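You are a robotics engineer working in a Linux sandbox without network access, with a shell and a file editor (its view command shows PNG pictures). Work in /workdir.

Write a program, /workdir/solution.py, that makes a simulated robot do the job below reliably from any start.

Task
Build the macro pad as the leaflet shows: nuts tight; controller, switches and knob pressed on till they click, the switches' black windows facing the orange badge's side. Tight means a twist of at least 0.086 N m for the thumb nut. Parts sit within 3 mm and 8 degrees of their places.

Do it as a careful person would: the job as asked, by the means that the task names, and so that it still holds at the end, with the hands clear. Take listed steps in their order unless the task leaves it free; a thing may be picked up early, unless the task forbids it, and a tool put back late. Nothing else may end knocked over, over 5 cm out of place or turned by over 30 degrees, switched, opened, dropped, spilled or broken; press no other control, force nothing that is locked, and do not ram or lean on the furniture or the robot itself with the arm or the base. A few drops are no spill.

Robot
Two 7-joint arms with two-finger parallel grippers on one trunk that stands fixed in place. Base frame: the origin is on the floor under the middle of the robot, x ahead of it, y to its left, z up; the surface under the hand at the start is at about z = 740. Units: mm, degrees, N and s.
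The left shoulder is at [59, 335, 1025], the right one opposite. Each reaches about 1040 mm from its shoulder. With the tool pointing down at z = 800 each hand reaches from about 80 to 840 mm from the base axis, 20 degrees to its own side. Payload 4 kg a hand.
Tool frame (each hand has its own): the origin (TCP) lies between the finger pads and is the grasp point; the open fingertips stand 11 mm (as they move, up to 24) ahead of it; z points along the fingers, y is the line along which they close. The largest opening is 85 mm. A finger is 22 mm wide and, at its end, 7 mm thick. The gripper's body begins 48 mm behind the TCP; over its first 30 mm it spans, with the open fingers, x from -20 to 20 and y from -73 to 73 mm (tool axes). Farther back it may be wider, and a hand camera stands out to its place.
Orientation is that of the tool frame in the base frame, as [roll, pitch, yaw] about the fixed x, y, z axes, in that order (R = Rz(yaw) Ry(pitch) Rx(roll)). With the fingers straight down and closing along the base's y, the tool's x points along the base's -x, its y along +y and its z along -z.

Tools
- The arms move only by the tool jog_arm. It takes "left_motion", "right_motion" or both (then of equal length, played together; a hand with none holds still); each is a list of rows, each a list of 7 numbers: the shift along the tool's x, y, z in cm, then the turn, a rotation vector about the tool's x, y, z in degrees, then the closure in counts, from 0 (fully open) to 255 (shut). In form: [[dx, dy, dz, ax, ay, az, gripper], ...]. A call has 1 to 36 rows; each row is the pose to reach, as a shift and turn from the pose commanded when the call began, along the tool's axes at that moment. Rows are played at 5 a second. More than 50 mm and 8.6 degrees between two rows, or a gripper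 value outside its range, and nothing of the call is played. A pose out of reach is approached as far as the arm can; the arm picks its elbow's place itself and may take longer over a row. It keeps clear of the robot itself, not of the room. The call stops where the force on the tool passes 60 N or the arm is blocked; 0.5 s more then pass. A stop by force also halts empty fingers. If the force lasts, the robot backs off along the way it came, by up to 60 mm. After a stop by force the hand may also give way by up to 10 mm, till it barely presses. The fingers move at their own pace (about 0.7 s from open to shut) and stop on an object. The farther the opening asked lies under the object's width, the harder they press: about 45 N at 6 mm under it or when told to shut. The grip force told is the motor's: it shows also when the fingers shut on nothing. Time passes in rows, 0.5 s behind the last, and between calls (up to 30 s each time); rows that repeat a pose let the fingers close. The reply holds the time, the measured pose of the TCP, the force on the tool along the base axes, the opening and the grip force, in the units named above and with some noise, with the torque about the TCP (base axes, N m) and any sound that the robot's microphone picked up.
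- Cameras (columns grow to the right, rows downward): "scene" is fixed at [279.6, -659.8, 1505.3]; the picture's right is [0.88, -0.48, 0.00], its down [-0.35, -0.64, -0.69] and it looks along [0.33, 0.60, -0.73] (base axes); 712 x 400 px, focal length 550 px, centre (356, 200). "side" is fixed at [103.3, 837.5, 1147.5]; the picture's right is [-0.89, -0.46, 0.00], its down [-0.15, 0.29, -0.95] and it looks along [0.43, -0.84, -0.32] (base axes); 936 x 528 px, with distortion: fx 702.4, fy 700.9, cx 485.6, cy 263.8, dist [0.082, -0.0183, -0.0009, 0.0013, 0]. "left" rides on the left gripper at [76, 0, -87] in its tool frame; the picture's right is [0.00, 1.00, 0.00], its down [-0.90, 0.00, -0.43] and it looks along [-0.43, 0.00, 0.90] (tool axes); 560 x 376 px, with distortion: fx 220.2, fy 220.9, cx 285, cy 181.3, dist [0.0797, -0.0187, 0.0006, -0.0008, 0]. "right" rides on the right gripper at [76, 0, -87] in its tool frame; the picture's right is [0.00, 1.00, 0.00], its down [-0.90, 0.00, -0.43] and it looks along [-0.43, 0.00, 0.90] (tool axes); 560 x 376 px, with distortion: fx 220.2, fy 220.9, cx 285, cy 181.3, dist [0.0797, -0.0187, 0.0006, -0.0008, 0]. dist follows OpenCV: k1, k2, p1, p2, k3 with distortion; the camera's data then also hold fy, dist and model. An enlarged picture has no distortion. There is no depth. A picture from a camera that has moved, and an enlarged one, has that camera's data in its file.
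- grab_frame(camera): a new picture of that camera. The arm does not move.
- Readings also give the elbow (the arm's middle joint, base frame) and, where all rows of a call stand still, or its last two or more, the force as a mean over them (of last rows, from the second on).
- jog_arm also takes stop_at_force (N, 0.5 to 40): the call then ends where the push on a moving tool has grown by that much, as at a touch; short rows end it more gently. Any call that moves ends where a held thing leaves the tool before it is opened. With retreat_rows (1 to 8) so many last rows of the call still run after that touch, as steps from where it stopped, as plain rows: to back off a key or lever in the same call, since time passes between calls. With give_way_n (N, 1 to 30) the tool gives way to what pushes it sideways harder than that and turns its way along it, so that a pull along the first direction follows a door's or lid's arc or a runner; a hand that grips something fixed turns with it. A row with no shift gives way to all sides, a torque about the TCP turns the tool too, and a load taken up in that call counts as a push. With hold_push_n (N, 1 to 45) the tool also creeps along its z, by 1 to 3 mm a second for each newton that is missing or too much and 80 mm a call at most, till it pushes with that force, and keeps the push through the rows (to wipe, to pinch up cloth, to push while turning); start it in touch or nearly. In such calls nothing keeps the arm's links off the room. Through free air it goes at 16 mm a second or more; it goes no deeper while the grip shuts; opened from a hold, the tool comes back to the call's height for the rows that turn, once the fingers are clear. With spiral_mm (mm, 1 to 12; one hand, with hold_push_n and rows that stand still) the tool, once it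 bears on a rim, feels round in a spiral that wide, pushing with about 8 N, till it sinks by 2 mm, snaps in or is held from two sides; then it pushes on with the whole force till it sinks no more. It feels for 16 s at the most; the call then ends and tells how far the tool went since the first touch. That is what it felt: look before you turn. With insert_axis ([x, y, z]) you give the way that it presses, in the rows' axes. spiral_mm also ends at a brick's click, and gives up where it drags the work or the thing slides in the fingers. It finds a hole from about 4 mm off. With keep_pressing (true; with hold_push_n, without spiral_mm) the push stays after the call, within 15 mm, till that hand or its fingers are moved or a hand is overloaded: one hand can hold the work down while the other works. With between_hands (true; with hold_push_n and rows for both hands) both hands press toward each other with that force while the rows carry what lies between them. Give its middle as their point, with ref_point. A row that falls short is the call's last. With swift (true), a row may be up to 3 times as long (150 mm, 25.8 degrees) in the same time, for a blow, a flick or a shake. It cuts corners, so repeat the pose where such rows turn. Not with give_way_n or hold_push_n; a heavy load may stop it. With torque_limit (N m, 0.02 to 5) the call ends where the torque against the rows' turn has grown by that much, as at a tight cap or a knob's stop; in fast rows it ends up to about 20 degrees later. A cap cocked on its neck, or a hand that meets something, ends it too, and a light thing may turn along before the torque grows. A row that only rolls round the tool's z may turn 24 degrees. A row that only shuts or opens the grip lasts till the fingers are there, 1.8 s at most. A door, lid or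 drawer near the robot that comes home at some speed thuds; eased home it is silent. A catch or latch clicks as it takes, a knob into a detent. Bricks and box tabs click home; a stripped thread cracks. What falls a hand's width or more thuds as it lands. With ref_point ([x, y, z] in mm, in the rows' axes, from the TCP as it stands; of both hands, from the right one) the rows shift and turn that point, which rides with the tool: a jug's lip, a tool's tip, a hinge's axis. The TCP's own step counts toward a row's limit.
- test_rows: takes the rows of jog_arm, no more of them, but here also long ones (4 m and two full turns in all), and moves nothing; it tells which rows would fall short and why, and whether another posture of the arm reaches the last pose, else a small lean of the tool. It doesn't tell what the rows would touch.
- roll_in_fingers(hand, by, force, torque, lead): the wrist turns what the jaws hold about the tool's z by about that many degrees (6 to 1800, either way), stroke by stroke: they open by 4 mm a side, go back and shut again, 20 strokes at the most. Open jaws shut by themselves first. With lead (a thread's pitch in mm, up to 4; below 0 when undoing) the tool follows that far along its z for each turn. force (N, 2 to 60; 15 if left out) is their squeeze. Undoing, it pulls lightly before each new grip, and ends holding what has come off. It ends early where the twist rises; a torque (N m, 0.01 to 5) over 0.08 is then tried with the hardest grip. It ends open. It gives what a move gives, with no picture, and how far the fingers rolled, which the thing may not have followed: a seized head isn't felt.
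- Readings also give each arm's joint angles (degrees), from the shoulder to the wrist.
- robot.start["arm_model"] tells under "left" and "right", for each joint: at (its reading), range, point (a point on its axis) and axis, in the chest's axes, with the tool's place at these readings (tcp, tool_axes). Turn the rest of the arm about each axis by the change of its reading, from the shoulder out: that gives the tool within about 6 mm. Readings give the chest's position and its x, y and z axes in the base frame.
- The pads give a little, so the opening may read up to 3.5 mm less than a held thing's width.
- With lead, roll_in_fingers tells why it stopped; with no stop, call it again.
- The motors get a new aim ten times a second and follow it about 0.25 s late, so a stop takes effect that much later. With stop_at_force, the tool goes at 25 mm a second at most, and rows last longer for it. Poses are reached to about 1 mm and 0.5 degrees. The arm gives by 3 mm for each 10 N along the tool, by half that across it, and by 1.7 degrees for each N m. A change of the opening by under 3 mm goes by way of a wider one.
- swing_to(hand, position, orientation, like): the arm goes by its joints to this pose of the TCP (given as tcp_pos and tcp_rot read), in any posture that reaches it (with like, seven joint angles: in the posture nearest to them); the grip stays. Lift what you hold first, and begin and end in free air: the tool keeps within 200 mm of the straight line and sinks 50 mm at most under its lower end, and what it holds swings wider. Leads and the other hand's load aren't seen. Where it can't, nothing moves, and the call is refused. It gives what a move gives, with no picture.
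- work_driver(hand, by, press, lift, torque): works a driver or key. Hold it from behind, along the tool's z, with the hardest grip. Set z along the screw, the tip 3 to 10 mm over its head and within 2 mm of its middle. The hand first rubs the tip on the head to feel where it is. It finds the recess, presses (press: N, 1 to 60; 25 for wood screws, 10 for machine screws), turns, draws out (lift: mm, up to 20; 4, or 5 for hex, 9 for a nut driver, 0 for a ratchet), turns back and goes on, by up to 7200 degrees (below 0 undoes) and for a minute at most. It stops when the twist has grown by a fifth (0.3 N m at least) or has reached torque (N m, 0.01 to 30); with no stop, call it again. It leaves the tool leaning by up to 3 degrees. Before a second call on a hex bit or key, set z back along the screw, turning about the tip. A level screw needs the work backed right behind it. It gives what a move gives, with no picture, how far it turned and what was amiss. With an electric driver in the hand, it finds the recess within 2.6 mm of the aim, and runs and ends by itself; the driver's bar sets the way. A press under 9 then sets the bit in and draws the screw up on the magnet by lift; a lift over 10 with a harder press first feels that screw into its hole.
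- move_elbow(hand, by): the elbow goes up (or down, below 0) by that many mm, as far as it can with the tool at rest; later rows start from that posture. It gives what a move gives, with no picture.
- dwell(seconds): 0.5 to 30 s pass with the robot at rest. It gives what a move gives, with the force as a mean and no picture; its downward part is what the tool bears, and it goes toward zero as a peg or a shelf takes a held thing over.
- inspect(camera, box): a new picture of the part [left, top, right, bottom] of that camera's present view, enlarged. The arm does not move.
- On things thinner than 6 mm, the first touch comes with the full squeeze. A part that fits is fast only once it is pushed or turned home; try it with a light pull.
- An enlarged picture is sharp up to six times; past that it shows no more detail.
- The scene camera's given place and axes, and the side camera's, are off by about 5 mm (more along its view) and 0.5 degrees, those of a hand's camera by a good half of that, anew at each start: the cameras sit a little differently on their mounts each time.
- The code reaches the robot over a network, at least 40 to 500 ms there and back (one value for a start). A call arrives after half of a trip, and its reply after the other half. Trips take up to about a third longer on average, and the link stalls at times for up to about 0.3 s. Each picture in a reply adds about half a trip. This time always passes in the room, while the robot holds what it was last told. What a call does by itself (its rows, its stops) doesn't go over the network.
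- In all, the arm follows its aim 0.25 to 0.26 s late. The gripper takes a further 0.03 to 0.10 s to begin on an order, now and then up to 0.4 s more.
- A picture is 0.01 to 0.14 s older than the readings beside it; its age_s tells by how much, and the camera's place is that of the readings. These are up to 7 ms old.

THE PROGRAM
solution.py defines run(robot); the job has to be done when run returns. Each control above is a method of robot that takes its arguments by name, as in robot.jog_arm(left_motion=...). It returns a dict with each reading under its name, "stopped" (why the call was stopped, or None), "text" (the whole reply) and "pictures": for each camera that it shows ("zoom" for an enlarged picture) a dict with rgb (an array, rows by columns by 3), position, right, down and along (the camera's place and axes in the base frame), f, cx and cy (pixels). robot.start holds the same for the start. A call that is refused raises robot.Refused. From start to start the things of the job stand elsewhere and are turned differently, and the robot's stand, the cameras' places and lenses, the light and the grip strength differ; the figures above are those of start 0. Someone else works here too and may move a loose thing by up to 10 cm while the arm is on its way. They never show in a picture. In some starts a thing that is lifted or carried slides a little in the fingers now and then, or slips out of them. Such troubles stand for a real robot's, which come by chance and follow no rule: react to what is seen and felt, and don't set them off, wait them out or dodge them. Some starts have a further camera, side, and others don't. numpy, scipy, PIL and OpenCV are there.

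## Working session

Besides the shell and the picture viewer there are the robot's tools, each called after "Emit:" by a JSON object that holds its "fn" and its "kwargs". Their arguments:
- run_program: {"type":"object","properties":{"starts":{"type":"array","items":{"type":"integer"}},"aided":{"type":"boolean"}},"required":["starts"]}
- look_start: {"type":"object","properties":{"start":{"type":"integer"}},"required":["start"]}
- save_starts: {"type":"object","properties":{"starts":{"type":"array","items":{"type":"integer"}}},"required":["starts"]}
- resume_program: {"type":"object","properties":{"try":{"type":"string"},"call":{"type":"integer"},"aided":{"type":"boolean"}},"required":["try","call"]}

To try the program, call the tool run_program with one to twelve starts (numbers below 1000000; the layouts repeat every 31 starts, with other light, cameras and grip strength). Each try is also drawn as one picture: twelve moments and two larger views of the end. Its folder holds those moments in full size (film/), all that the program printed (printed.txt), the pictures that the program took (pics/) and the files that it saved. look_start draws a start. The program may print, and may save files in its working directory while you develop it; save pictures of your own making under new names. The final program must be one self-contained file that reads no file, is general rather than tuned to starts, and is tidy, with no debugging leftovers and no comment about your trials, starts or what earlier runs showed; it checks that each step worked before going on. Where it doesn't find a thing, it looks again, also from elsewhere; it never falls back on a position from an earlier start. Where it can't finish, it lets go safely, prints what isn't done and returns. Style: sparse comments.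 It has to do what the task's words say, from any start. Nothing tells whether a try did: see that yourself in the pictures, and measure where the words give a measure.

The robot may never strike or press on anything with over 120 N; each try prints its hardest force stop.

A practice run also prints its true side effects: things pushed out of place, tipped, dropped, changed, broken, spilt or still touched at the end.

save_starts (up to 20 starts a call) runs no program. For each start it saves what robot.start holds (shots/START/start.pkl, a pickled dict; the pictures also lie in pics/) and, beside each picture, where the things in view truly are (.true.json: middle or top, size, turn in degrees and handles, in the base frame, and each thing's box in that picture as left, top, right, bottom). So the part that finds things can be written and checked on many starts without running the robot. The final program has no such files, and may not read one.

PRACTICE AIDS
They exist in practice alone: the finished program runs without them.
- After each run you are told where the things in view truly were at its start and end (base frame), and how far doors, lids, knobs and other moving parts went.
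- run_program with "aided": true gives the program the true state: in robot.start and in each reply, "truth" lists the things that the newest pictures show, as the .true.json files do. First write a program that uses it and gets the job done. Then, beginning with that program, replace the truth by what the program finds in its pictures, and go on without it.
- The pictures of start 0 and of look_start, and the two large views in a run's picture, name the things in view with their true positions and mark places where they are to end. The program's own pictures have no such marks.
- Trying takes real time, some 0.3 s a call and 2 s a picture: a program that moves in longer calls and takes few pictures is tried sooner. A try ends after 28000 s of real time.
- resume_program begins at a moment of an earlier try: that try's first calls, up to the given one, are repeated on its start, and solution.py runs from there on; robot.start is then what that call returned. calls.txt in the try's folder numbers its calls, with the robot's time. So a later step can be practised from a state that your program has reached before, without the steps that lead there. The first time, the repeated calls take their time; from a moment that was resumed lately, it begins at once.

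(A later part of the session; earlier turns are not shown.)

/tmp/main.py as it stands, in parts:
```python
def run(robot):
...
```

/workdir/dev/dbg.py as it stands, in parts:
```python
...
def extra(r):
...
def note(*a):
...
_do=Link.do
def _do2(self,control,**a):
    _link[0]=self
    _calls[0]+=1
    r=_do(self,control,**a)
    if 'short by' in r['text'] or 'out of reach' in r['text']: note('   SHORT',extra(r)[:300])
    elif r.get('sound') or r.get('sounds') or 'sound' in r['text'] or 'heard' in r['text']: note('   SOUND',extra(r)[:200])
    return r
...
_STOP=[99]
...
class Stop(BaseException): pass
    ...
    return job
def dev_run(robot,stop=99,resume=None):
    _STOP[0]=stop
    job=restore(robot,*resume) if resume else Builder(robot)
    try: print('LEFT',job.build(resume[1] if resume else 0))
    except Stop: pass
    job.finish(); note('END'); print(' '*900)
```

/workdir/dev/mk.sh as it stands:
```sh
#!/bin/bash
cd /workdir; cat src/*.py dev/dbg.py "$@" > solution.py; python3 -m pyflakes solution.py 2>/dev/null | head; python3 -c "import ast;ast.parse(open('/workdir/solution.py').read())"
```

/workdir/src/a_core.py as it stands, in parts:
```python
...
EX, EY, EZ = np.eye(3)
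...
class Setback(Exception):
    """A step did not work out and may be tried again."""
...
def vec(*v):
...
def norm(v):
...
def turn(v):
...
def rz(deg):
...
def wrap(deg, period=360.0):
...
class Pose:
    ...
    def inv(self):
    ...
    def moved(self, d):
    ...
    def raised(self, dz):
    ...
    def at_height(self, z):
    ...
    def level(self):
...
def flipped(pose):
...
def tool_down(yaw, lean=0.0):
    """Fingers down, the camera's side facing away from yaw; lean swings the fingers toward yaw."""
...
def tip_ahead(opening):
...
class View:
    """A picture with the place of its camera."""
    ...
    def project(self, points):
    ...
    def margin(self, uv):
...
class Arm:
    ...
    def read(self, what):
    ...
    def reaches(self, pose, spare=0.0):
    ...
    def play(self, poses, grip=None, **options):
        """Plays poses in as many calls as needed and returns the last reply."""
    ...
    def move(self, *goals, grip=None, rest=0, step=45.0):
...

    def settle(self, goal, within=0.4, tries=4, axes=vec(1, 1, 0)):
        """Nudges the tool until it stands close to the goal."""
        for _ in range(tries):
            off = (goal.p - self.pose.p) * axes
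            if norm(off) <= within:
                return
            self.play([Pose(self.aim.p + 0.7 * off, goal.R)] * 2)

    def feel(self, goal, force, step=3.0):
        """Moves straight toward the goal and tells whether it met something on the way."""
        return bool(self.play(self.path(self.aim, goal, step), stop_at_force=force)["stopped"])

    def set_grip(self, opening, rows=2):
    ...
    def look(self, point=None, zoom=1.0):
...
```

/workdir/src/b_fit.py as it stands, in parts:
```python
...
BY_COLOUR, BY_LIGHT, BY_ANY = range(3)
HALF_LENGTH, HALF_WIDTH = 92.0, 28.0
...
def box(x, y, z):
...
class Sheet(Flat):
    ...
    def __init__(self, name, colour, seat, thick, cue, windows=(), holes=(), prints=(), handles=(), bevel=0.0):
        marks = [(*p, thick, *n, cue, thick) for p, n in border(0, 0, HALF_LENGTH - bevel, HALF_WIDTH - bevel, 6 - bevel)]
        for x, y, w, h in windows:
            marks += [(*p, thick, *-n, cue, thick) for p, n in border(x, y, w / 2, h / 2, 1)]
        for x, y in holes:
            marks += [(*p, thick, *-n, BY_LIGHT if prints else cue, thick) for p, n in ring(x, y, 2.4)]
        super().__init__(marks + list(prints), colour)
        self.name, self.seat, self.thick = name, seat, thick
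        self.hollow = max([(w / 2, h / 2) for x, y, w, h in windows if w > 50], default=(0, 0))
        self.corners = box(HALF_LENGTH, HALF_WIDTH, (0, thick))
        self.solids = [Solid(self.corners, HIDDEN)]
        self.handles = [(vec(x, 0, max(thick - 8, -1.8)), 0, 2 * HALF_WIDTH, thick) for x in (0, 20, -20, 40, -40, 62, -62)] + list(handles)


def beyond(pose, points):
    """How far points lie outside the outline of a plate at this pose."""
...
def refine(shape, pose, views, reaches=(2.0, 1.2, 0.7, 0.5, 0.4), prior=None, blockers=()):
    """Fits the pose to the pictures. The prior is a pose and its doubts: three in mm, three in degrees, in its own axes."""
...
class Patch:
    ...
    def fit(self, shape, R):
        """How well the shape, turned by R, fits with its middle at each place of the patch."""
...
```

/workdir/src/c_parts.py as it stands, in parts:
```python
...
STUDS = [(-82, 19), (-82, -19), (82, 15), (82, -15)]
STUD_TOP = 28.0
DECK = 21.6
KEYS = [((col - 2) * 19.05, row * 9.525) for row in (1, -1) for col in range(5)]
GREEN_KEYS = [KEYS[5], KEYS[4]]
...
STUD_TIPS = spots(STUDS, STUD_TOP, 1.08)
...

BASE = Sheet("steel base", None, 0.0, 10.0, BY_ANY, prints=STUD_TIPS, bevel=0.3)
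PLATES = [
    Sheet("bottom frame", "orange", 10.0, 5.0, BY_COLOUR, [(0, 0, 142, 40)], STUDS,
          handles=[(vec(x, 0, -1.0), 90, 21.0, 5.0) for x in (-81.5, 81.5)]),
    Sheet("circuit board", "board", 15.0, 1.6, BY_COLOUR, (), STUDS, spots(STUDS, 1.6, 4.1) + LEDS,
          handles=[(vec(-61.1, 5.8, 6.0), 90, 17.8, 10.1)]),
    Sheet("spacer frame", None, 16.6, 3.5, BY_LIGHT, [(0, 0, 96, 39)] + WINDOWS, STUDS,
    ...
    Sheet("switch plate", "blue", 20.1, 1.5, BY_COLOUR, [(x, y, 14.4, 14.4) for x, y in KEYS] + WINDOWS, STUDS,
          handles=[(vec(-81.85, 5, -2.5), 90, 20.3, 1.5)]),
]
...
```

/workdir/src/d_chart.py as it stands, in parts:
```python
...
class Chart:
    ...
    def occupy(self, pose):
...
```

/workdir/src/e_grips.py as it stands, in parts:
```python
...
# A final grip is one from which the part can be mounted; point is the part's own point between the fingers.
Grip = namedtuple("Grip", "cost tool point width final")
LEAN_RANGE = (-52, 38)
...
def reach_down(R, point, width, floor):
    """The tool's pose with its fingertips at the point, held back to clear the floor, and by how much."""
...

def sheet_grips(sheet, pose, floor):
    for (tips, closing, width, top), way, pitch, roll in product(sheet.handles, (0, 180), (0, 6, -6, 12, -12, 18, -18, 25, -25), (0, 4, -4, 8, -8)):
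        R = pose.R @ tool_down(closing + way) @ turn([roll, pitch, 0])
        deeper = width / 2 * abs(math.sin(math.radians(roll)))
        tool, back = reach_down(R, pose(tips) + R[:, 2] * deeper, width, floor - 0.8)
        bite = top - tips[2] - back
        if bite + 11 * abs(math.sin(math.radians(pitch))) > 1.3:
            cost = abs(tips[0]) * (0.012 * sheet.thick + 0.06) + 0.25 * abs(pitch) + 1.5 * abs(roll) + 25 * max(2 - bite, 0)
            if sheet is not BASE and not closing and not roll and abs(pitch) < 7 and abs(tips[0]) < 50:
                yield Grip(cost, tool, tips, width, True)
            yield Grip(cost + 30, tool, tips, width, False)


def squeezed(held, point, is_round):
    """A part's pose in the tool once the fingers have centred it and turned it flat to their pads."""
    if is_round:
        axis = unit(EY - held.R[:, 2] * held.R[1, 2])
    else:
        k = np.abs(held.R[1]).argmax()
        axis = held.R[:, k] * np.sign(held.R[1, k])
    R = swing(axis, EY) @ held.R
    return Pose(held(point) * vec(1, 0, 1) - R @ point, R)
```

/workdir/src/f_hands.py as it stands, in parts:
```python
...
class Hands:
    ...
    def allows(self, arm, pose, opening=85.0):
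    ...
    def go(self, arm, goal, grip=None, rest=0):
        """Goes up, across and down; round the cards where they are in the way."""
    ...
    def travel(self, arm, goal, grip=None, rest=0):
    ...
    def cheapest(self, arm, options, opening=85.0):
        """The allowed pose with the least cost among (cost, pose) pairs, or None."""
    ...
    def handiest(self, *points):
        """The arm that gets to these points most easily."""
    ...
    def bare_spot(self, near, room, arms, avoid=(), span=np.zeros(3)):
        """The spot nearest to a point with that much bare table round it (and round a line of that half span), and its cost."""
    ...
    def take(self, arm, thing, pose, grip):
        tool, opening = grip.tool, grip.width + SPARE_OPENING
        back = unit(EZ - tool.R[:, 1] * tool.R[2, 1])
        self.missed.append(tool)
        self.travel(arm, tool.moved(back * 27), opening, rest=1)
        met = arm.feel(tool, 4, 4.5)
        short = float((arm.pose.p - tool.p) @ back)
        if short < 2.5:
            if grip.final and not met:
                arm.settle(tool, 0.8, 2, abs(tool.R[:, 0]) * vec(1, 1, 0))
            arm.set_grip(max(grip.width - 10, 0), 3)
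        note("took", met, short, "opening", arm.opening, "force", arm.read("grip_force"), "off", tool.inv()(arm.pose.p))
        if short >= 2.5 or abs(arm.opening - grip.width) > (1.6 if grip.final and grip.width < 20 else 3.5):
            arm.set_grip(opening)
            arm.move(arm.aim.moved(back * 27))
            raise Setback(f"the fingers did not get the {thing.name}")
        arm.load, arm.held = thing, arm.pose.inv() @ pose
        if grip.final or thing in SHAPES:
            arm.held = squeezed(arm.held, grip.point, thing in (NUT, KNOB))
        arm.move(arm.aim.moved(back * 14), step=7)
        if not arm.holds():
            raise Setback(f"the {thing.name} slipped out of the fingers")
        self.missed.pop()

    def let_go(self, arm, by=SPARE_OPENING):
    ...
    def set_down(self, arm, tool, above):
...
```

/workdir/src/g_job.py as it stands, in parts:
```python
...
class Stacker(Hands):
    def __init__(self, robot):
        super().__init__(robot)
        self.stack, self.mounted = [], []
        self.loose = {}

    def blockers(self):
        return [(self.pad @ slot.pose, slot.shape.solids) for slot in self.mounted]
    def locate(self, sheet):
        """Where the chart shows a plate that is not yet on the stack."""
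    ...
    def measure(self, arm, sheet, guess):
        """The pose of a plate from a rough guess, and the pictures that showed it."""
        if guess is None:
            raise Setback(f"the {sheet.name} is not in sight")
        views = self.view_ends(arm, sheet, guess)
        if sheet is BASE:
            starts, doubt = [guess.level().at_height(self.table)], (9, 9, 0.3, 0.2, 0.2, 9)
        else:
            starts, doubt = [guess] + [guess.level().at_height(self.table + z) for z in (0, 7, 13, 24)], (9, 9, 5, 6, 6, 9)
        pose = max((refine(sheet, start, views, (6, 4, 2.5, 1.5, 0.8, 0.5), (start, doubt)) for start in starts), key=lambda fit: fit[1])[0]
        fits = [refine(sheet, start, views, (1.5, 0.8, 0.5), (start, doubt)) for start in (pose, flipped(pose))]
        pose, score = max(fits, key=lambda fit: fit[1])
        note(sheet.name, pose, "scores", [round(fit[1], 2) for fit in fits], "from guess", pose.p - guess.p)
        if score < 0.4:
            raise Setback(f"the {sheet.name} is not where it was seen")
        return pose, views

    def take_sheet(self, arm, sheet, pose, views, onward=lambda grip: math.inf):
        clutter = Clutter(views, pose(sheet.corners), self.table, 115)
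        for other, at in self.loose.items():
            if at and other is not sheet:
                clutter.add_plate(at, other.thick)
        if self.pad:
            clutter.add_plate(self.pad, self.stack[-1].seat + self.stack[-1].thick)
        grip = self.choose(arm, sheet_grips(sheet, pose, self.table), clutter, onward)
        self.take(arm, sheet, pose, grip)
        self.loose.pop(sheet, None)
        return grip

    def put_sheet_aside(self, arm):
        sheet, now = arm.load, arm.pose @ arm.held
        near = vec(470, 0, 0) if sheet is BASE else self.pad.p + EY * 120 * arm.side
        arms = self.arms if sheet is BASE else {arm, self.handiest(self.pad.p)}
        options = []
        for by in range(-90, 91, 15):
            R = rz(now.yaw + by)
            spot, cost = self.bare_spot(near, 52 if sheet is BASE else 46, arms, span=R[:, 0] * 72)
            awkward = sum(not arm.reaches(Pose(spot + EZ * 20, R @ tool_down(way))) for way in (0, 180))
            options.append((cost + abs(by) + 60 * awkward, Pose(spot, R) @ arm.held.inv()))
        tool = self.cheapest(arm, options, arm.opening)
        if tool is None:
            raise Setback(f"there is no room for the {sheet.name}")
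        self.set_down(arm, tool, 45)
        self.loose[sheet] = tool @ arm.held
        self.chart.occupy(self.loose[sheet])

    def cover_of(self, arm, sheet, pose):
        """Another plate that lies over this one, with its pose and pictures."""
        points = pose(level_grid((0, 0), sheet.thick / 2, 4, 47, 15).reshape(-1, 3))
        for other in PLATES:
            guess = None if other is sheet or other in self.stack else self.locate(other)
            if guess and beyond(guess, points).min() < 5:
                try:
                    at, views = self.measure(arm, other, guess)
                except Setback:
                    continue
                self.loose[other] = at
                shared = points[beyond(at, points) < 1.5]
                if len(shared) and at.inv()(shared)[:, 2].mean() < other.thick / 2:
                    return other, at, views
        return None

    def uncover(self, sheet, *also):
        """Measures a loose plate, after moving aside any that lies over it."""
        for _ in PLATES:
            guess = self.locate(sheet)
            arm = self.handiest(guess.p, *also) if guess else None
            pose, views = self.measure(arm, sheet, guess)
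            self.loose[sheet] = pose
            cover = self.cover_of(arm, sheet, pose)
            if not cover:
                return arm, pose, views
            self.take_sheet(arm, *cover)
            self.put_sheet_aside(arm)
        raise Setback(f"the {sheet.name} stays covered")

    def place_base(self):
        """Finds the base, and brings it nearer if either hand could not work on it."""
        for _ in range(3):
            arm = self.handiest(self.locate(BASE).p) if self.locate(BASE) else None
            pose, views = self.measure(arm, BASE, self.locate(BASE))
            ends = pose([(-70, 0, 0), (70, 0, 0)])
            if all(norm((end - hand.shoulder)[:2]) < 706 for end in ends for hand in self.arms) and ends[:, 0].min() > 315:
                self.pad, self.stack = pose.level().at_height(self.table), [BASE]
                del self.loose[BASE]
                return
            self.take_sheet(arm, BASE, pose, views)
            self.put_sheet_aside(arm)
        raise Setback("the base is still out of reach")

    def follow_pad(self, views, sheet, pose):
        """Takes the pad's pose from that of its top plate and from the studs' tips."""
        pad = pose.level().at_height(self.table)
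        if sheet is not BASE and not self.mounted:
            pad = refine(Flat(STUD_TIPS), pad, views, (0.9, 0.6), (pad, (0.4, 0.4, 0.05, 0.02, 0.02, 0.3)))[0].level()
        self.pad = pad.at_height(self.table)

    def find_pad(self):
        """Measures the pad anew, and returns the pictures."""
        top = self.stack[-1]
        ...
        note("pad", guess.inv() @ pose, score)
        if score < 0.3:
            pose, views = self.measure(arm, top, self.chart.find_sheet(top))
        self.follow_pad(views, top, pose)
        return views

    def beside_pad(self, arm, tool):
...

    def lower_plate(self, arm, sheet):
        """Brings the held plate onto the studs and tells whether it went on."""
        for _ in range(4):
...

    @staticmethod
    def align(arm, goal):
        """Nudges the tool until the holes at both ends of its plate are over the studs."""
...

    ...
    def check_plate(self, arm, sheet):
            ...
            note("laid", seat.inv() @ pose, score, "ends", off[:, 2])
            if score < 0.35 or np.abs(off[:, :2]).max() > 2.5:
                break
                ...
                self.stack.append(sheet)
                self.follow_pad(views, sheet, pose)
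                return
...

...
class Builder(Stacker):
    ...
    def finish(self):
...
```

```bash
cd /workdir; cat > /tmp/ed.py <<'E'
def rep(p,a,b,n=1):
    p='/workdir/src/'+p; s=open(p).read()
    assert s.count(a)>=1,(p,a)
    assert n==0 or s.count(a)==n,(p,a,s.count(a))
    open(p,'w').write(s.replace(a,b))
def between(p,a,b,new):
    p='/workdir/src/'+p; s=open(p).read()
    i=s.index(a); j=s.index(b,i+1)
    open(p,'w').write(s[:i]+new+s[j:])
E
cp /tmp/ed.py dev/ed.py; cd dev; python3 - <<'E'
from ed import *
rep('c_parts.py','0.0, 10.0, BY_ANY, prints=STUD_TIPS, bevel=0.3)','0.0, 9.5, BY_ANY, prints=STUD_TIPS, bevel=0.6)')
rep('c_parts.py','handles=[(vec(-81.85, 5, -2.5), 90, 20.3, 1.5)]','handles=[(vec(-81.85, 5, -3.5), 90, 20.3, 1.5)]')
rep('c_parts.py','(vec(-61.1, 5.8, 6.0), 90, 17.8, 10.1)','(vec(-61.1, 5.8, 3.5), 90, 17.8, 10.1)')
rep('b_fit.py','''        self.handles = [(vec(x, 0, max(thick - 8, -1.8)), 0, 2 * HALF_WIDTH, thick) for x in (0, 20, -20, 40, -40, 62, -62)] + list(handles)''',
'''        across = (0, 12, -12, 22, -22) if thick > 8 else (0, 12, -12, 30, -30, 52, -52, 66, -66)
        self.handles = [(vec(x, 0, max(0.65 * thick - 4.4, -3.3)), 0, 2 * HALF_WIDTH, thick) for x in across] + list(handles)''')
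rep('e_grips.py','''Grip = namedtuple("Grip", "cost tool point width final")''','''# In a grounded one the fingertips rest on the table.
Grip = namedtuple("Grip", "cost tool point width final grounded", defaults=[False])''')
between('e_grips.py','def sheet_grips','def squeezed','''def sheet_grips(sheet, pose, floor):
    """The fingertips are rounded: they hold an edge only if it comes well up their pads."""
    for (tips, closing, width, top), way, pitch, roll in product(sheet.handles, (0, 180), (0, 6, -6, 12, -12, 18, -18, 25, -25), (0, 4, -4, 8, -8)):
        R = pose.R @ tool_down(closing + way) @ turn([roll, pitch, 0])
        deeper = width / 2 * abs(math.sin(math.radians(roll)))
        tool, back = reach_down(R, pose(tips) + R[:, 2] * deeper, width, floor)
        bite = top - tips[2] - back
        if bite + 11 * abs(math.tan(math.radians(pitch))) > 3:
            cost = abs(tips[0]) * (0.012 * sheet.thick + 0.06) + 0.25 * abs(pitch) + 1.5 * abs(roll) + 8 * max(3.4 - bite, 0)
            yield Grip(cost + 30, tool, tips, width, False, back > 0)
            if sheet is not BASE and not closing and not roll and abs(pitch) < 7 and abs(tips[0]) < 50:
                yield Grip(cost, tool, tips, width, True, back > 0)
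    for way, x in product((0, 180), (0, 9, -9)) if sheet.thick < 4 and pose.p[2] < floor + 5 else ():
        R, point = pose.R @ tool_down(way, LEAN_RANGE[0]), vec(x, 0, 0)
        tool = Pose(pose(point).clip((-np.inf, -np.inf, floor)) - R @ vec(-11, 0, tip_ahead(2 * HALF_WIDTH)), R)
        yield from (Grip(cost + abs(x), tool, point, 2 * HALF_WIDTH, final, True) for cost, final in ((12, True), (42, False)))


''')
between('f_hands.py','        met = arm.feel(tool, 4, 4.5)','        note("took"','''        met = arm.feel(tool.moved(-4 * back * grip.grounded), 3.5, 4.5)
        short = float((arm.pose.p - tool.p) @ back)
        if short < 2.5 or not met:
            if not met and not grip.grounded:
                arm.settle(tool, 0.9, 2, tool.R[:, 1])
            short = float((arm.pose.p - tool.p) @ back)
            arm.set_grip(max(grip.width - 10, 0), 3)
''')
between('a_core.py','    def settle(','    def feel(','''    def settle(self, goal, within=0.4, tries=4, free=EZ):
        """Nudges the tool until it stands close to the goal, except along the free direction."""
        for _ in range(tries):
            off = goal.p - self.pose.p
            off -= free * (off @ free)
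            if norm(off) <= within:
                return
            self.play([Pose(self.aim.p + 0.7 * off, goal.R)] * 2)

''')
rep('g_job.py','''        self.loose = {}

    def blockers''','''        self.loose, self.berths = {}, []

    def blockers''')
between('g_job.py','        if sheet is BASE:\n            starts, doubt','    def take_sheet','''        level = guess.level().at_height(self.table)
        starts, doubt = [guess] + [level.raised(z) for z in (0, 7, 13, 24)], (9, 9, 5, 6, 6, 9)
        if sheet is BASE:
            starts, doubt = [level], (9, 9, 0.3, 0.2, 0.2, 9)
        found = []
        for shift in (0, 10, -10):
            fits = [refine(sheet, start, views, (6, 4, 2.5, 1.5, 0.8, 0.5), (start, doubt)) for q in starts for start in [q @ Pose(EX * shift)]]
            pose = max(fits, key=lambda fit: fit[1])[0]
            found += [refine(sheet, start, views, (1.5, 0.8, 0.5), (start, doubt)) for start in (pose, flipped(pose))]
            pose, score = max(found, key=lambda fit: fit[1])
            if score > 0.85:
                break
        note(sheet.name, pose, "scores", [round(fit[1], 2) for fit in found], "from guess", pose.p - guess.p)
        if score < 0.6:
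            raise Setback(f"the {sheet.name} is not where it was seen")
        return pose, views

''')
rep('g_job.py','''        self.loose.pop(sheet, None)
        return grip
''','''        self.loose.pop(sheet, None)
        if pose.tilt < 2.5 and abs(pose.p[2] - self.table - RACK) < 2 and all(norm(pose.p - berth.p) > 30 for berth in self.berths):
            self.berths.append(pose.level().at_height(self.table + RACK))
        return grip
''')
rep('c_parts.py','STUD_TOP = 28.0\n','STUD_TOP = 28.0\nRACK = 12.0\n')
between('g_job.py','    def put_sheet_aside','    def cover_of','''    def put_sheet_aside(self, arm):
        """Lays the held plate where one lay on the rack, or else on bare table."""
        sheet, now = arm.load, arm.pose @ arm.held
        near = vec(470, 0, 0) if sheet is BASE else self.pad.p + EY * 120 * arm.side
        arms = self.arms if sheet is BASE else {arm, self.handiest(self.pad.p)}
        places = []
        for by in range(-90, 91, 15):
            R = rz(now.yaw + by)
            spot, cost = self.bare_spot(near, 52 if sheet is BASE else 46, arms, span=R[:, 0] * 72)
            places.append((cost + abs(by), Pose(spot, R)))
        others = [self.locate(plate) for plate in PLATES if plate not in self.stack and plate is not sheet]
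        for berth in self.berths if sheet is not BASE else ():
            if all(beyond(other, berth(box(80, 20, (0,)))).min() > 10 for other in others if other):
                places += [(abs(wrap(at.yaw - now.yaw)) / 3 + norm(at.p - arm.shoulder) / 2 - 600, at) for at in (berth, flipped(berth))]
        options = []
        for cost, at in places:
            awkward = sum(not arm.reaches(at @ Pose(EZ * 20, tool_down(way))) for way in (0, 180))
            options.append((cost + (0, 60, 900)[awkward], at @ arm.held.inv()))
        tool = self.cheapest(arm, options, arm.opening)
        if tool is None:
            raise Setback(f"there is no room for the {sheet.name}")
        self.set_down(arm, tool, 45)
        self.loose[sheet] = tool @ arm.held
        self.chart.occupy(self.loose[sheet])

''')
rep('g_job.py','''                self.pad, self.stack = pose.level().at_height(self.table), [BASE]
                del self.loose[BASE]
''','''                self.follow_pad(views, pose)
                self.stack.append(BASE)
                del self.loose[BASE]
''')
rep('g_job.py','def follow_pad(self, views, sheet, pose)','def follow_pad(self, views, pose)')
rep('g_job.py','if sheet is not BASE and not self.mounted:','if not self.mounted:')
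rep('g_job.py','self.follow_pad(views, top, pose)','self.follow_pad(views, pose)')
rep('g_job.py','self.follow_pad(views, sheet, pose)','self.follow_pad(views, pose)')
between('g_job.py','    def lower_plate','    @staticmethod\n    def align','''    def check_held_plate(self, arm):
        """Corrects the held plate's pose by a picture, and makes sure that the pad is still beside it."""
        sheet, guess, camera = arm.load, arm.pose @ arm.held, View(arm.lens, arm)
        end = min((1, -1), key=lambda end: norm(guess(EX * 92 * end) - camera.pos) + 1000 * (camera.margin(camera.project(guess(EX * 92 * end))) < 8))
        view = arm.look(guess(EX * 62 * end), 1.4)
        fits = []
        for x, pitch in ((0, 0), (0, 6), (0, -6), (5, 0), (-5, 0), (0, 14), (0, -14)):
            start = guess @ Pose((x, 0, 0), turn([0, pitch, 0]))
            fits.append(refine(sheet, start, [view], (3, 2, 1.2, 0.7, 0.5), (start, (4, 1, 2, 1, 4, 1.5))))
            if fits[-1][1] > 0.9:
                break
        pose, score = max(fits, key=lambda fit: fit[1])
        top, below = self.stack[-1], self.pad.raised(self.stack[-1].seat)
        seen, clear = refine(top, below, [view], (3, 1.5, 0.8), (below, (3, 3, 0.2, 0.1, 0.1, 2)), [(pose, sheet.solids)])
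        note("held", guess.inv() @ pose, score, len(fits), "pad", below.inv() @ seen, clear, "view", view.n)
        if score < 0.6:
            return False
        arm.held = arm.pose.inv() @ pose
        if clear < 0.4 or norm(seen.p - below.p) > 3:
            raise Setback("the pad is not where it was")
        return True

    def lower_plate(self, arm, sheet):
        """Brings the held plate onto the studs and tells whether it went on."""
        for _ in range(3):
            seat = self.pad.raised(sheet.seat)
            stage = self.beside_pad(arm, seat @ arm.held.inv())
            if stage is None:
                return False
            self.travel(arm, stage, rest=2)
            if not self.check_held_plate(arm):
                return False
            tool = seat @ arm.held.inv()
            if not self.allows(arm, tool, arm.opening):
                return False
            hover = tool.raised(STUD_TOP + 3 - sheet.seat)
            self.travel(arm, hover.raised(8))
            arm.move(hover, step=4)
            self.align(arm, hover)
            met = arm.feel(tool.raised(2.5), 4, 2.5)
            note("lowered", met, seat.inv() @ arm.pose @ arm.held)
            if (arm.pose @ arm.held).p[2] - self.table < STUD_TOP - 3:
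                self.let_go(arm)
                return True
            arm.move(hover.raised(6), step=5)
        raise Setback(f"the {sheet.name} did not go onto the studs")

''')
rep('g_job.py','''            if score < 0.35 or np.abs(off[:, :2]).max() > 2.5:''','''            if score < 0.6 or np.abs(off[:, :2]).max() > 2.5 or off[:, 2].min() < -2.5:''')
rep('g_job.py','''            self.put_sheet_aside(arm)
        raise Setback(f"the {sheet.name} did not go onto the studs")''','''            self.put_sheet_aside(arm)
        raise Setback(f"the {sheet.name} could not be held for laying")''')
rep('g_job.py','''        if score < 0.3:
            pose, views = self.measure''','''        if score < 0.5:
            pose, views = self.measure''')
E
grep -n "settle(" ../src/*.py; python3 mock.py 38 34 2>&1 | grep -v "part\|held\|slot\|marks\|pressed\|nut\|rolled" | cut -c1-150 | head -70
```

```text
../src/a_core.py:343:    def settle(self, goal, within=0.4, tries=4, free=EZ):
../src/f_hands.py:182:                arm.settle(tool, 0.9, 2, tool.R[:, 1])
../src/g_job.py:365:                arm.settle(tool)
[0 0s] bottom frame chart (0.76, 0.9, <[776. 260. 748.] tilt 0.0 yaw 92.0>)
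[0 0s] circuit board chart (0.72, 0.9, <[572.   2. 748.] tilt 0.0 yaw 84.0>)
[0 0s] spacer frame chart (0.77, 0.9, <[604. 258. 748.] tilt 0.0 yaw 92.0>)
[0 0s] switch plate chart (0.69, 0.9, <[864. 262. 748.] tilt 0.0 yaw 92.0>)
[0 0s] steel base chart (0.7, 1.0, <[694.  28. 740.] tilt 0.0 yaw 64.0>)
   guess err steel base [ 0. -2.  0.] 3.0
[5 9s] grip left moving cost 30.0 30.43 lean 0.0 at [0.   0.   1.77] crowd 0.0
[8 16s] took False 0.0 opening 56.0 force 0.0 off [0. 0. 0.]
[11 24s] set down -6.0 lean 0.0 opening 56.0
   guess err steel base [0. 0. 0.] 0.0
   guess err bottom frame [ 6.  4. -4.] 1.0
[21 41s] grip left final cost 0.0 5.05 lean 0.0 at [ 0.    0.   -1.15] crowd 0.0
[24 48s] took False 0.0 opening 56.0 force 0.0 off [-0.  0.  0.]
[30 61s] lowered False <[-0.   0.   2.5] tilt 0.0 yaw 0.0>
[36 70s] laid <[0. 0. 0.] tilt 0.0 yaw -0.0> 1.0 ends [0. 0.]
   guess err circuit board [ 0. -1.  8.] 0.0
[40 78s] grip left final cost 12.0 18.96 lean 52.0 at [0. 0. 0.] crowd 0.0
[43 90s] took False -4.0 opening 56.0 force 0.0 off [-3.15  0.    2.46]
[49 100s] lowered False <[ 0.  -0.   2.5] tilt 0.0 yaw 0.0>
[55 109s] laid <[0. 0. 0.] tilt 0.0 yaw -0.0> 1.0 ends [0. 0.]
   guess err spacer frame [ 4.  4. -4.] 1.0
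[59 118s] grip left final cost 0.0 5.42 lean 0.0 at [ 0.    0.   -2.13] crowd 0.0
[62 125s] took False 0.0 opening 56.0 force 0.0 off [-0.  0.  0.]
[68 138s] lowered False <[-0.   0.   2.5] tilt 0.0 yaw 0.0>
[74 146s] laid <[0. 0. 0.] tilt 0.0 yaw -0.0> 1.0 ends [0. 0.]
   guess err switch plate [ 9.  5. -4.] 1.0
[79 163s] grip left moving cost 40.88 44.72 lean 18.0 at [-81.85   5.    -3.5 ] crowd 0.0
[82 174s] took False -0.0 opening 20.3 force 0.0 off [-0. -0.  0.]
[86 185s] set down -6.0 lean 18.0 opening 20.3
   guess err switch plate [-0. -0. 12.] -1.4210854715202004e-14
[92 194s] grip left final cost 12.0 13.9 lean 52.0 at [0. 0. 0.] crowd 0.0
[95 205s] took False -4.0 opening 56.0 force 0.0 off [-3.15  0.    2.46]
[101 215s] lowered False <[0.  0.  2.5] tilt 0.0 yaw 0.0>
[107 224s] laid <[0. 0. 0.] tilt 0.0 yaw -0.0> 1.0 ends [0. 0.]
[111 233s] grip left final cost 0.0 1.54 lean 0.0 at [0.  0.  5.5] crowd 0.0
[114 240s] took False -0.0 opening 15.6 force 0.0 off [0. 0. 0.]
[129 263s] grip left moving cost 27.98 28.22 lean 12.0 at [0.  0.  7.5] crowd 0.0
[132 270s] took False 0.0 opening 15.6 force 0.0 off [0. 0. 0.]
[135 275s] set down -6.0 lean 12.0 opening 15.6
[141 284s] grip left final cost 0.0 1.51 lean 0.0 at [0.  0.  5.5] crowd 0.0
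[144 292s] took False 0.0 opening 15.6 force 0.0 off [ 0.  0. -0.]
[160 318s] grip right final cost 0.0 3.2 lean 0.0 at [0.  0.  5.5] crowd 0.0
[163 326s] took False 0.0 opening 15.6 force 0.1 off [-0.  0.  0.]
[179 353s] grip left final cost 0.0 2.54 lean 0.0 at [0.  0.  5.5] crowd 0.0
[182 360s] took False 0.0 opening 15.6 force 0.0 off [0. 0. 0.]
[198 388s] grip right final cost 0.0 5.35 lean 0.0 at [ 0.  -6.7  5. ] crowd 0.0
[201 398s] took False 0.0 opening 18.1 force 0.1 off [0. 0. 0.]
[214 420s] grip right moving cost 27.5 27.89 lean 0.0 at [0.  0.  0.4] crowd 0.0
[217 428s] took False -0.0 opening 15.4 force 0.1 off [0. 0. 0.]
[220 433s] set down -6.0 lean 30.0 opening 15.4
[226 442s] grip right final cost 0.0 7.32 lean 0.0 at [0.  0.  3.7] crowd 0.0
[230 455s] took False 0.0 opening 10.6 force 0.1 off [ 0. -0.  0.]
[243 478s] grip right moving cost 59.7 60.67 lean 20.0 at [0.  0.  0.4] crowd 0.0
[246 487s] took False -0.0 opening 15.4 force 0.1 off [ 0.  0. -0.]
[249 494s] set down -6.0 lean 46.8 opening 15.4
[255 504s] grip right moving cost 27.55 27.83 lean 0.0 at [0.  0.  0.4] crowd 0.0
[258 511s] took False -0.0 opening 15.4 force 0.1 off [0. 0. 0.]
[261 517s] set down -6.0 lean 52.0 opening 15.4
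[267 527s] grip right final cost 0.0 6.63 lean 0.0 at [0.  0.  3.7] crowd 0.0
[271 539s] took False 0.0 opening 10.6 force 0.1 off [-0.  0.  0.]
[284 564s] grip right final cost 0.0 2.53 lean 0.0 at [0.  0.  3.7] crowd 0.0
[287 572s] took False 0.0 opening 10.6 force 0.1 off [-0.  0.  0.]
[300 595s] grip right moving cost 64.65 67.3 lean 9.0 at [0.  0.  0.4] crowd 0.0
[303 605s] took False 0.0 opening 15.4 force 0.1 off [0. 0. 0.]
[306 613s] set down -6.0 lean 46.8 opening 15.4
[312 623s] grip right moving cost 27.98 28.66 lean 12.0 at [0.  0.  0.4] crowd 0.0
[315 630s] took False -0.0 opening 15.4 force 0.1 off [ 0. -0.  0.]
[318 637s] set down -6.0 lean 51.2 opening 15.4
[324 647s] grip right final cost 0.0 3.75 lean 0.0 at [0.  0.  3.7] crowd 0.0
[327 656s] took False -0.0 opening 10.6 force 0.1 off [-0. -0.  0.]
```

```bash
cd /workdir; python3 - <<'E'
p='dev/dbg.py'; s=open(p).read()
s=s.replace('''def dev_run(robot,stop=99,resume=None):
    _STOP[0]=stop
''','''_LIMIT=[2600]; _SKIP=set()
_persist=Builder.persist
def _persist2(self,name,step):
    return True if name in _SKIP else _persist(self,name,step)
Builder.persist=_persist2
def dev_run(robot,stop=99,resume=None,limit=2600,skip=()):
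    _STOP[0]=stop; _LIMIT[0]=limit; _SKIP.update(skip)
''')
s=s.replace('''    r=_do(self,control,**a)
''','''    if self.last['time']>_LIMIT[0]: _LIMIT[0]=1e9; raise Stop()
    r=_do(self,control,**a)
    if 'left the tool' in r['text']: note('   SLIP',extra(r)[:80],[self.last[h+'_tcp_pos'] for h in('left','right')])
''')
s=s.replace("job.finish(); note('END'); print(' '*900)","job.finish(); note('END'); print(' '*1900)")
open(p,'w').write(s)
E
cat > dev/go.sh <<'E'
#!/bin/bash
# usage: go.sh "args to dev_run"  e.g. go.sh "stop=9,limit=900,skip=['thumb nut 2']"
cd /workdir
echo "def run(robot): dev_run(robot,$1)" > /tmp/main.py; dev/mk.sh /tmp/main.py
E
cat > dev/log.sh <<'E'
#!/bin/bash
# usage: log.sh RUN_startN [pattern]
grep -v "^  *File\|^    \|^ *$\| chart (" /workdir/runs/$1/printed.txt | grep -E "${2:-.}" | cut -c1-${3:-170}
E
chmod +x dev/log.sh; dev/go.sh "limit=1200,skip=['thumb nut 2','thumb nut 4']"
```

```text
(no output)
```

Emit:
{"fn": "run_program", "kwargs": {"starts": [0,3,7,13]}}

```text
start 0: the program ran to its end; ended at 1207 s after 457 calls; force stops 0; side effects: none; picture: runs/025_start0/film.png
truly, at the start (base frame, mm): steel base middle [543.0, 10.0, 754.0], turned -90.0 degrees; bottom frame middle [635.0, 303.0, 754.0], turned -78.0 degrees; pad circuit board middle [552.0, 285.0, 762.0], turned -78.0 degrees; spacer frame middle [469.0, 267.0, 754.0], turned -78.0 degrees; switch plate middle [718.0, 320.0, 753.0], turned -78.0 degrees; thumb nut middle [451.0, 21.0, 745.0], turned 120.0 degrees; thumb nut middle [390.0, -246.0, 745.0], turned 106.0 degrees; thumb nut middle [669.0, -313.0, 750.0], turned -146.0 degrees; thumb nut middle [344.0, -45.0, 745.0], turned 126.0 degrees; plug-in controller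 middle [626.0, -178.0, 750.0], turned 85.0 degrees; pad switch middle [630.0, -39.0, 747.0], turned -107.0 degrees; pad switch middle [640.0, 101.0, 747.0], turned -43.0 degrees; pad switch middle [706.0, -302.0, 751.0], turned 165.0 degrees; pad switch middle [537.0, -279.0, 755.0], turned 64.0 degrees; pad switch middle [476.0, -29.0, 747.0], turned 90.0 degrees; pad switch middle [670.0, -357.0, 747.0], turned 162.0 degrees
truly, at the end (base frame, mm): steel base middle [542.0, 12.0, 754.0], turned -89.0 degrees; bottom frame middle [542.0, 11.0, 752.0], turned -89.0 degrees; pad circuit board middle [542.0, 11.0, 765.0], turned -89.0 degrees; spacer frame middle [542.0, 12.0, 758.0], turned -89.0 degrees; switch plate middle [542.0, 12.0, 761.0], turned -89.0 degrees; thumb nut middle [560.0, 94.0, 767.0], turned 157.0 degrees; thumb nut middle [390.0, -246.0, 745.0], turned 106.0 degrees; thumb nut middle [669.0, -313.0, 750.0], turned -146.0 degrees; thumb nut middle [522.0, 93.0, 767.0], turned 49.0 degrees; plug-in controller middle [548.0, 72.0, 767.0], turned -89.0 degrees; pad switch middle [630.0, -39.0, 747.0], turned -107.0 degrees; pad switch middle [640.0, 101.0, 747.0], turned -43.0 degrees; pad switch middle [706.0, -302.0, 751.0], turned 165.0 degrees; pad switch middle [537.0, -279.0, 755.0], turned 64.0 degrees; pad switch middle [514.0, 35.0, 771.0], turned 92.0 degrees; pad switch middle [670.0, -357.0, 747.0], turned 162.0 degrees
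0.4  0.34]
[431 1158s] held [-0.25 -0.04 -0.01] tilt 0.88 score 0.6 agree 0.51 view 146
[432 1158s] slot green switch 1 <[ 0.08  0.02 -0.  ] tilt 0.0 yaw 0.3> 0.91 view 147
[433 1161s]    SLIP heard: thud | stopped in row 3 (left hand): the held thing left the tool; the co [[530.6, 47.4, 822.9], [360.9, -445.7, 931.3]]
[433 1161s]    SOUND heard: thud | stopped in row 3 (left hand): the held thing left the tool; the commanded pose is now the measured one
green switch 1: the green switch slipped out of the fingers
[433 1161s] TROUBLE the green switch slipped out of the fingers
[458 1207s] END

start 3: the program ran to its end; ended at 1206 s after 531 calls; force stops 0; side effects: none; picture: runs/025_start3/film.png
truly, at the start (base frame, mm): steel base middle [648.0, 78.0, 754.0], turned -177.0 degrees; bottom frame middle [665.0, 344.0, 754.0], turned -106.0 degrees; pad circuit board middle [830.0, 253.0, 758.0], turned -30.0 degrees; spacer frame middle [502.0, 390.0, 754.0], turned -106.0 degrees; switch plate middle [747.0, 321.0, 753.0], turned -106.0 degrees; thumb nut middle [498.0, 164.0, 745.0], turned -88.0 degrees; thumb nut middle [408.0, -135.0, 745.0], turned -67.0 degrees; thumb nut middle [724.0, -13.0, 745.0], turned 163.0 degrees; thumb nut middle [666.0, 0.0, 745.0], turned 71.0 degrees; plug-in controller middle [745.0, -231.0, 750.0], turned -27.0 degrees; pad switch middle [475.0, 116.0, 747.0], turned 91.0 degrees; pad switch middle [445.0, -145.0, 747.0], turned 33.0 degrees; pad switch middle [494.0, 34.0, 747.0], turned -141.0 degrees; pad switch middle [518.0, -146.0, 747.0], turned -141.0 degrees; pad switch middle [530.0, -258.0, 747.0], turned 51.0 degrees; pad switch middle [525.0, -48.0, 747.0], turned -2.0 degrees
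truly, at the end (base frame, mm): steel base middle [396.0, 5.0, 754.0], turned -102.0 degrees; bottom frame middle [396.0, 5.0, 752.0], turned -102.0 degrees; pad circuit board middle [396.0, 4.0, 765.0], turned -102.0 degrees; spacer frame middle [396.0, 4.0, 758.0], turned -102.0 degrees; switch plate middle [395.0, 4.0, 761.0], turned -102.0 degrees; thumb nut middle [431.0, 81.0, 767.0], turned -59.0 degrees; thumb nut middle [394.0, 89.0, 767.0], turned -147.0 degrees; thumb nut middle [724.0, -13.0, 745.0], turned 163.0 degrees; thumb nut middle [666.0, 0.0, 745.0], turned 71.0 degrees; plug-in controller middle [415.0, 63.0, 767.0], turned -102.0 degrees; pad switch middle [405.0, 2.0, 761.0], turned -102.0 degrees; pad switch middle [409.0, 21.0, 761.0], turned -101.0 degrees; pad switch middle [412.0, 40.0, 761.0], turned -102.0 degrees; pad switch middle [401.0, -16.0, 761.0], turned -102.0 degrees; pad switch middle [397.0, -35.0, 761.0], turned -101.0 degrees; pad switch middle [394.0, 43.0, 761.0], turned -101.0 degrees
ok False -0.54 opening 11.0 force 39.6 off [-0.18 -0.41 -0.16]
[519 1185s] held [ 0.18 -0.02  0.01] tilt 0.51 score 0.68 agree 0.73 view 134
[520 1185s] slot yellow switch 6 <[ 0.36 -0.16 -0.  ] tilt 0.0 yaw -0.2> 0.81 view 135
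[523 1191s] pressed 8 [-0.05  0.27  1.54] [-0.3 -0.1  2.1]
[524 1192s]    SOUND heard: snap | stopped in row 5 (right hand): the force on the tool changed by as much as was asked; the commanded pose now lies on the row's line, as far along as the tool got
[524 1192s] pressed 16 [0.01 0.56 0.84] [0.4 0.3 0.5]
[526 1195s] STEP 22 yellow switch 7 call 526
[532 1206s] END

start 7: the program ran to its end; ended at 718 s after 398 calls; force stops 0; side effects: none; picture: runs/025_start7/film.png
truly, at the start (base frame, mm): steel base middle [694.0, 30.0, 754.0], turned 61.0 degrees; bottom frame middle [770.0, 256.0, 754.0], turned -89.0 degrees; pad circuit board middle [572.0, 3.0, 750.0], turned 84.0 degrees; spacer frame middle [600.0, 254.0, 754.0], turned -89.0 degrees; switch plate middle [855.0, 257.0, 753.0], turned -89.0 degrees; thumb nut middle [650.0, -233.0, 749.0], turned -103.0 degrees; thumb nut middle [502.0, 120.0, 745.0], turned -152.0 degrees; thumb nut middle [356.0, -106.0, 745.0], turned -147.0 degrees; thumb nut middle [692.0, -92.0, 745.0], turned 41.0 degrees; plug-in controller middle [435.0, -6.0, 746.0], turned 155.0 degrees; pad switch middle [688.0, -247.0, 751.0], turned 52.0 degrees; pad switch middle [717.0, -145.0, 751.0], turned 98.0 degrees; pad switch middle [494.0, -61.0, 747.0], turned -180.0 degrees; pad switch middle [503.0, -206.0, 755.0], turned 81.0 degrees; pad switch middle [643.0, -159.0, 751.0], turned 6.0 degrees; pad switch middle [479.0, 74.0, 747.0], turned -35.0 degrees
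truly, at the end (base frame, mm): steel base middle [411.0, 113.0, 754.0], turned 61.0 degrees; bottom frame middle [412.0, 113.0, 752.0], turned 61.0 degrees; pad circuit board middle [412.0, 113.0, 765.0], turned 61.0 degrees; spacer frame middle [412.0, 113.0, 758.0], turned 61.0 degrees; switch plate middle [412.0, 113.0, 761.0], turned 61.0 degrees; thumb nut middle [650.0, -233.0, 749.0], turned -103.0 degrees; thumb nut middle [502.0, 120.0, 745.0], turned -152.0 degrees; thumb nut middle [356.0, -106.0, 745.0], turned -147.0 degrees; thumb nut middle [692.0, -92.0, 745.0], turned 41.0 degrees; plug-in controller middle [435.0, -6.0, 746.0], turned 155.0 degrees; pad switch middle [688.0, -247.0, 751.0], turned 52.0 degrees; pad switch middle [717.0, -145.0, 751.0], turned 98.0 degrees; pad switch middle [494.0, -61.0, 747.0], turned -180.0 degrees; pad switch middle [503.0, -206.0, 755.0], turned 81.0 degrees; pad switch middle [643.0, -159.0, 751.0], turned 6.0 degrees; pad switch middle [479.0, 74.0, 747.0], turned -35.0 degrees
396 712s] switch plate <[420.83 129.41 759.57] tilt 1.2 yaw -118.5> scores [0.28, 0.28, 0.32, 0.31, 0.24, 0.21] from guess [ -8.83 -17.54  -1.7 ]
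switch plate: the switch plate is not where it was seen
[396 712s] TROUBLE the switch plate is not where it was seen
LEFT ['switch plate', 'survey of the small parts', 'thumb nut 1', 'thumb nut 2', 'thumb nut 3', 'thumb nut 4', 'controller', 'green switch 1', 'green switch 2', 'yellow switch 1', 'yellow switch 2', 'yellow switch 3', 'yellow switch 4', 'yellow switch 5', 'yellow switch 6', 'yellow switch 7', 'yellow switch 8', 'knob']
[398 717s] END

start 13: the program ran to its end; ended at 709 s after 433 calls; force stops 0; side effects: none; picture: runs/025_start13/film.png
truly, at the start (base frame, mm): steel base middle [723.0, -8.0, 754.0], turned 117.0 degrees; bottom frame middle [713.0, 224.0, 754.0], turned -97.0 degrees; pad circuit board middle [628.0, 235.0, 762.0], turned -97.0 degrees; spacer frame middle [544.0, 246.0, 754.0], turned -97.0 degrees; switch plate middle [797.0, 213.0, 753.0], turned -97.0 degrees; thumb nut middle [422.0, -77.0, 745.0], turned -19.0 degrees; thumb nut middle [515.0, 22.0, 745.0], turned -102.0 degrees; thumb nut middle [519.0, -82.0, 745.0], turned -177.0 degrees; thumb nut middle [683.0, -254.0, 749.0], turned -74.0 degrees; plug-in controller middle [539.0, -25.0, 746.0], turned -78.0 degrees; pad switch middle [850.0, -401.0, 747.0], turned 35.0 degrees; pad switch middle [750.0, -137.0, 747.0], turned 101.0 degrees; pad switch middle [508.0, -208.0, 747.0], turned 138.0 degrees; pad switch middle [750.0, -275.0, 751.0], turned -4.0 degrees; pad switch middle [616.0, -90.0, 747.0], turned -158.0 degrees; pad switch middle [630.0, -303.0, 747.0], turned -84.0 degrees
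truly, at the end (base frame, mm): steel base middle [428.0, 39.0, 754.0], turned 117.0 degrees; bottom frame middle [429.0, 39.0, 752.0], turned 117.0 degrees; pad circuit board middle [428.0, 39.0, 765.0], turned 117.0 degrees; spacer frame middle [429.0, 39.0, 758.0], turned 117.0 degrees; switch plate middle [797.0, 213.0, 753.0], turned -97.0 degrees; thumb nut middle [422.0, -77.0, 745.0], turned -19.0 degrees; thumb nut middle [515.0, 22.0, 745.0], turned -102.0 degrees; thumb nut middle [519.0, -82.0, 745.0], turned -177.0 degrees; thumb nut middle [683.0, -254.0, 749.0], turned -74.0 degrees; plug-in controller middle [539.0, -25.0, 746.0], turned -78.0 degrees; pad switch middle [850.0, -401.0, 747.0], turned 35.0 degrees; pad switch middle [750.0, -137.0, 747.0], turned 101.0 degrees; pad switch middle [508.0, -208.0, 747.0], turned 138.0 degrees; pad switch middle [750.0, -275.0, 751.0], turned -4.0 degrees; pad switch middle [616.0, -90.0, 747.0], turned -158.0 degrees; pad switch middle [630.0, -303.0, 747.0], turned -84.0 degrees
>)
[431 704s] switch plate <[797.   213.46 751.53] tilt 0.5 yaw -97.3> scores [0.58, 0.47, 0.37, 0.38, 0.58, 0.47] from guess [ 0.22  0.59 -0.04]
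switch plate: the switch plate is not where it was seen
[431 704s] TROUBLE the switch plate is not where it was seen
LEFT ['switch plate', 'survey of the small parts', 'thumb nut 1', 'thumb nut 2', 'thumb nut 3', 'thumb nut 4', 'controller', 'green switch 1', 'green switch 2', 'yellow switch 1', 'yellow switch 2', 'yellow switch 3', 'yellow switch 4', 'yellow switch 5', 'yellow switch 6', 'yellow switch 7', 'yellow switch 8', 'knob']
[433 709s] END
```

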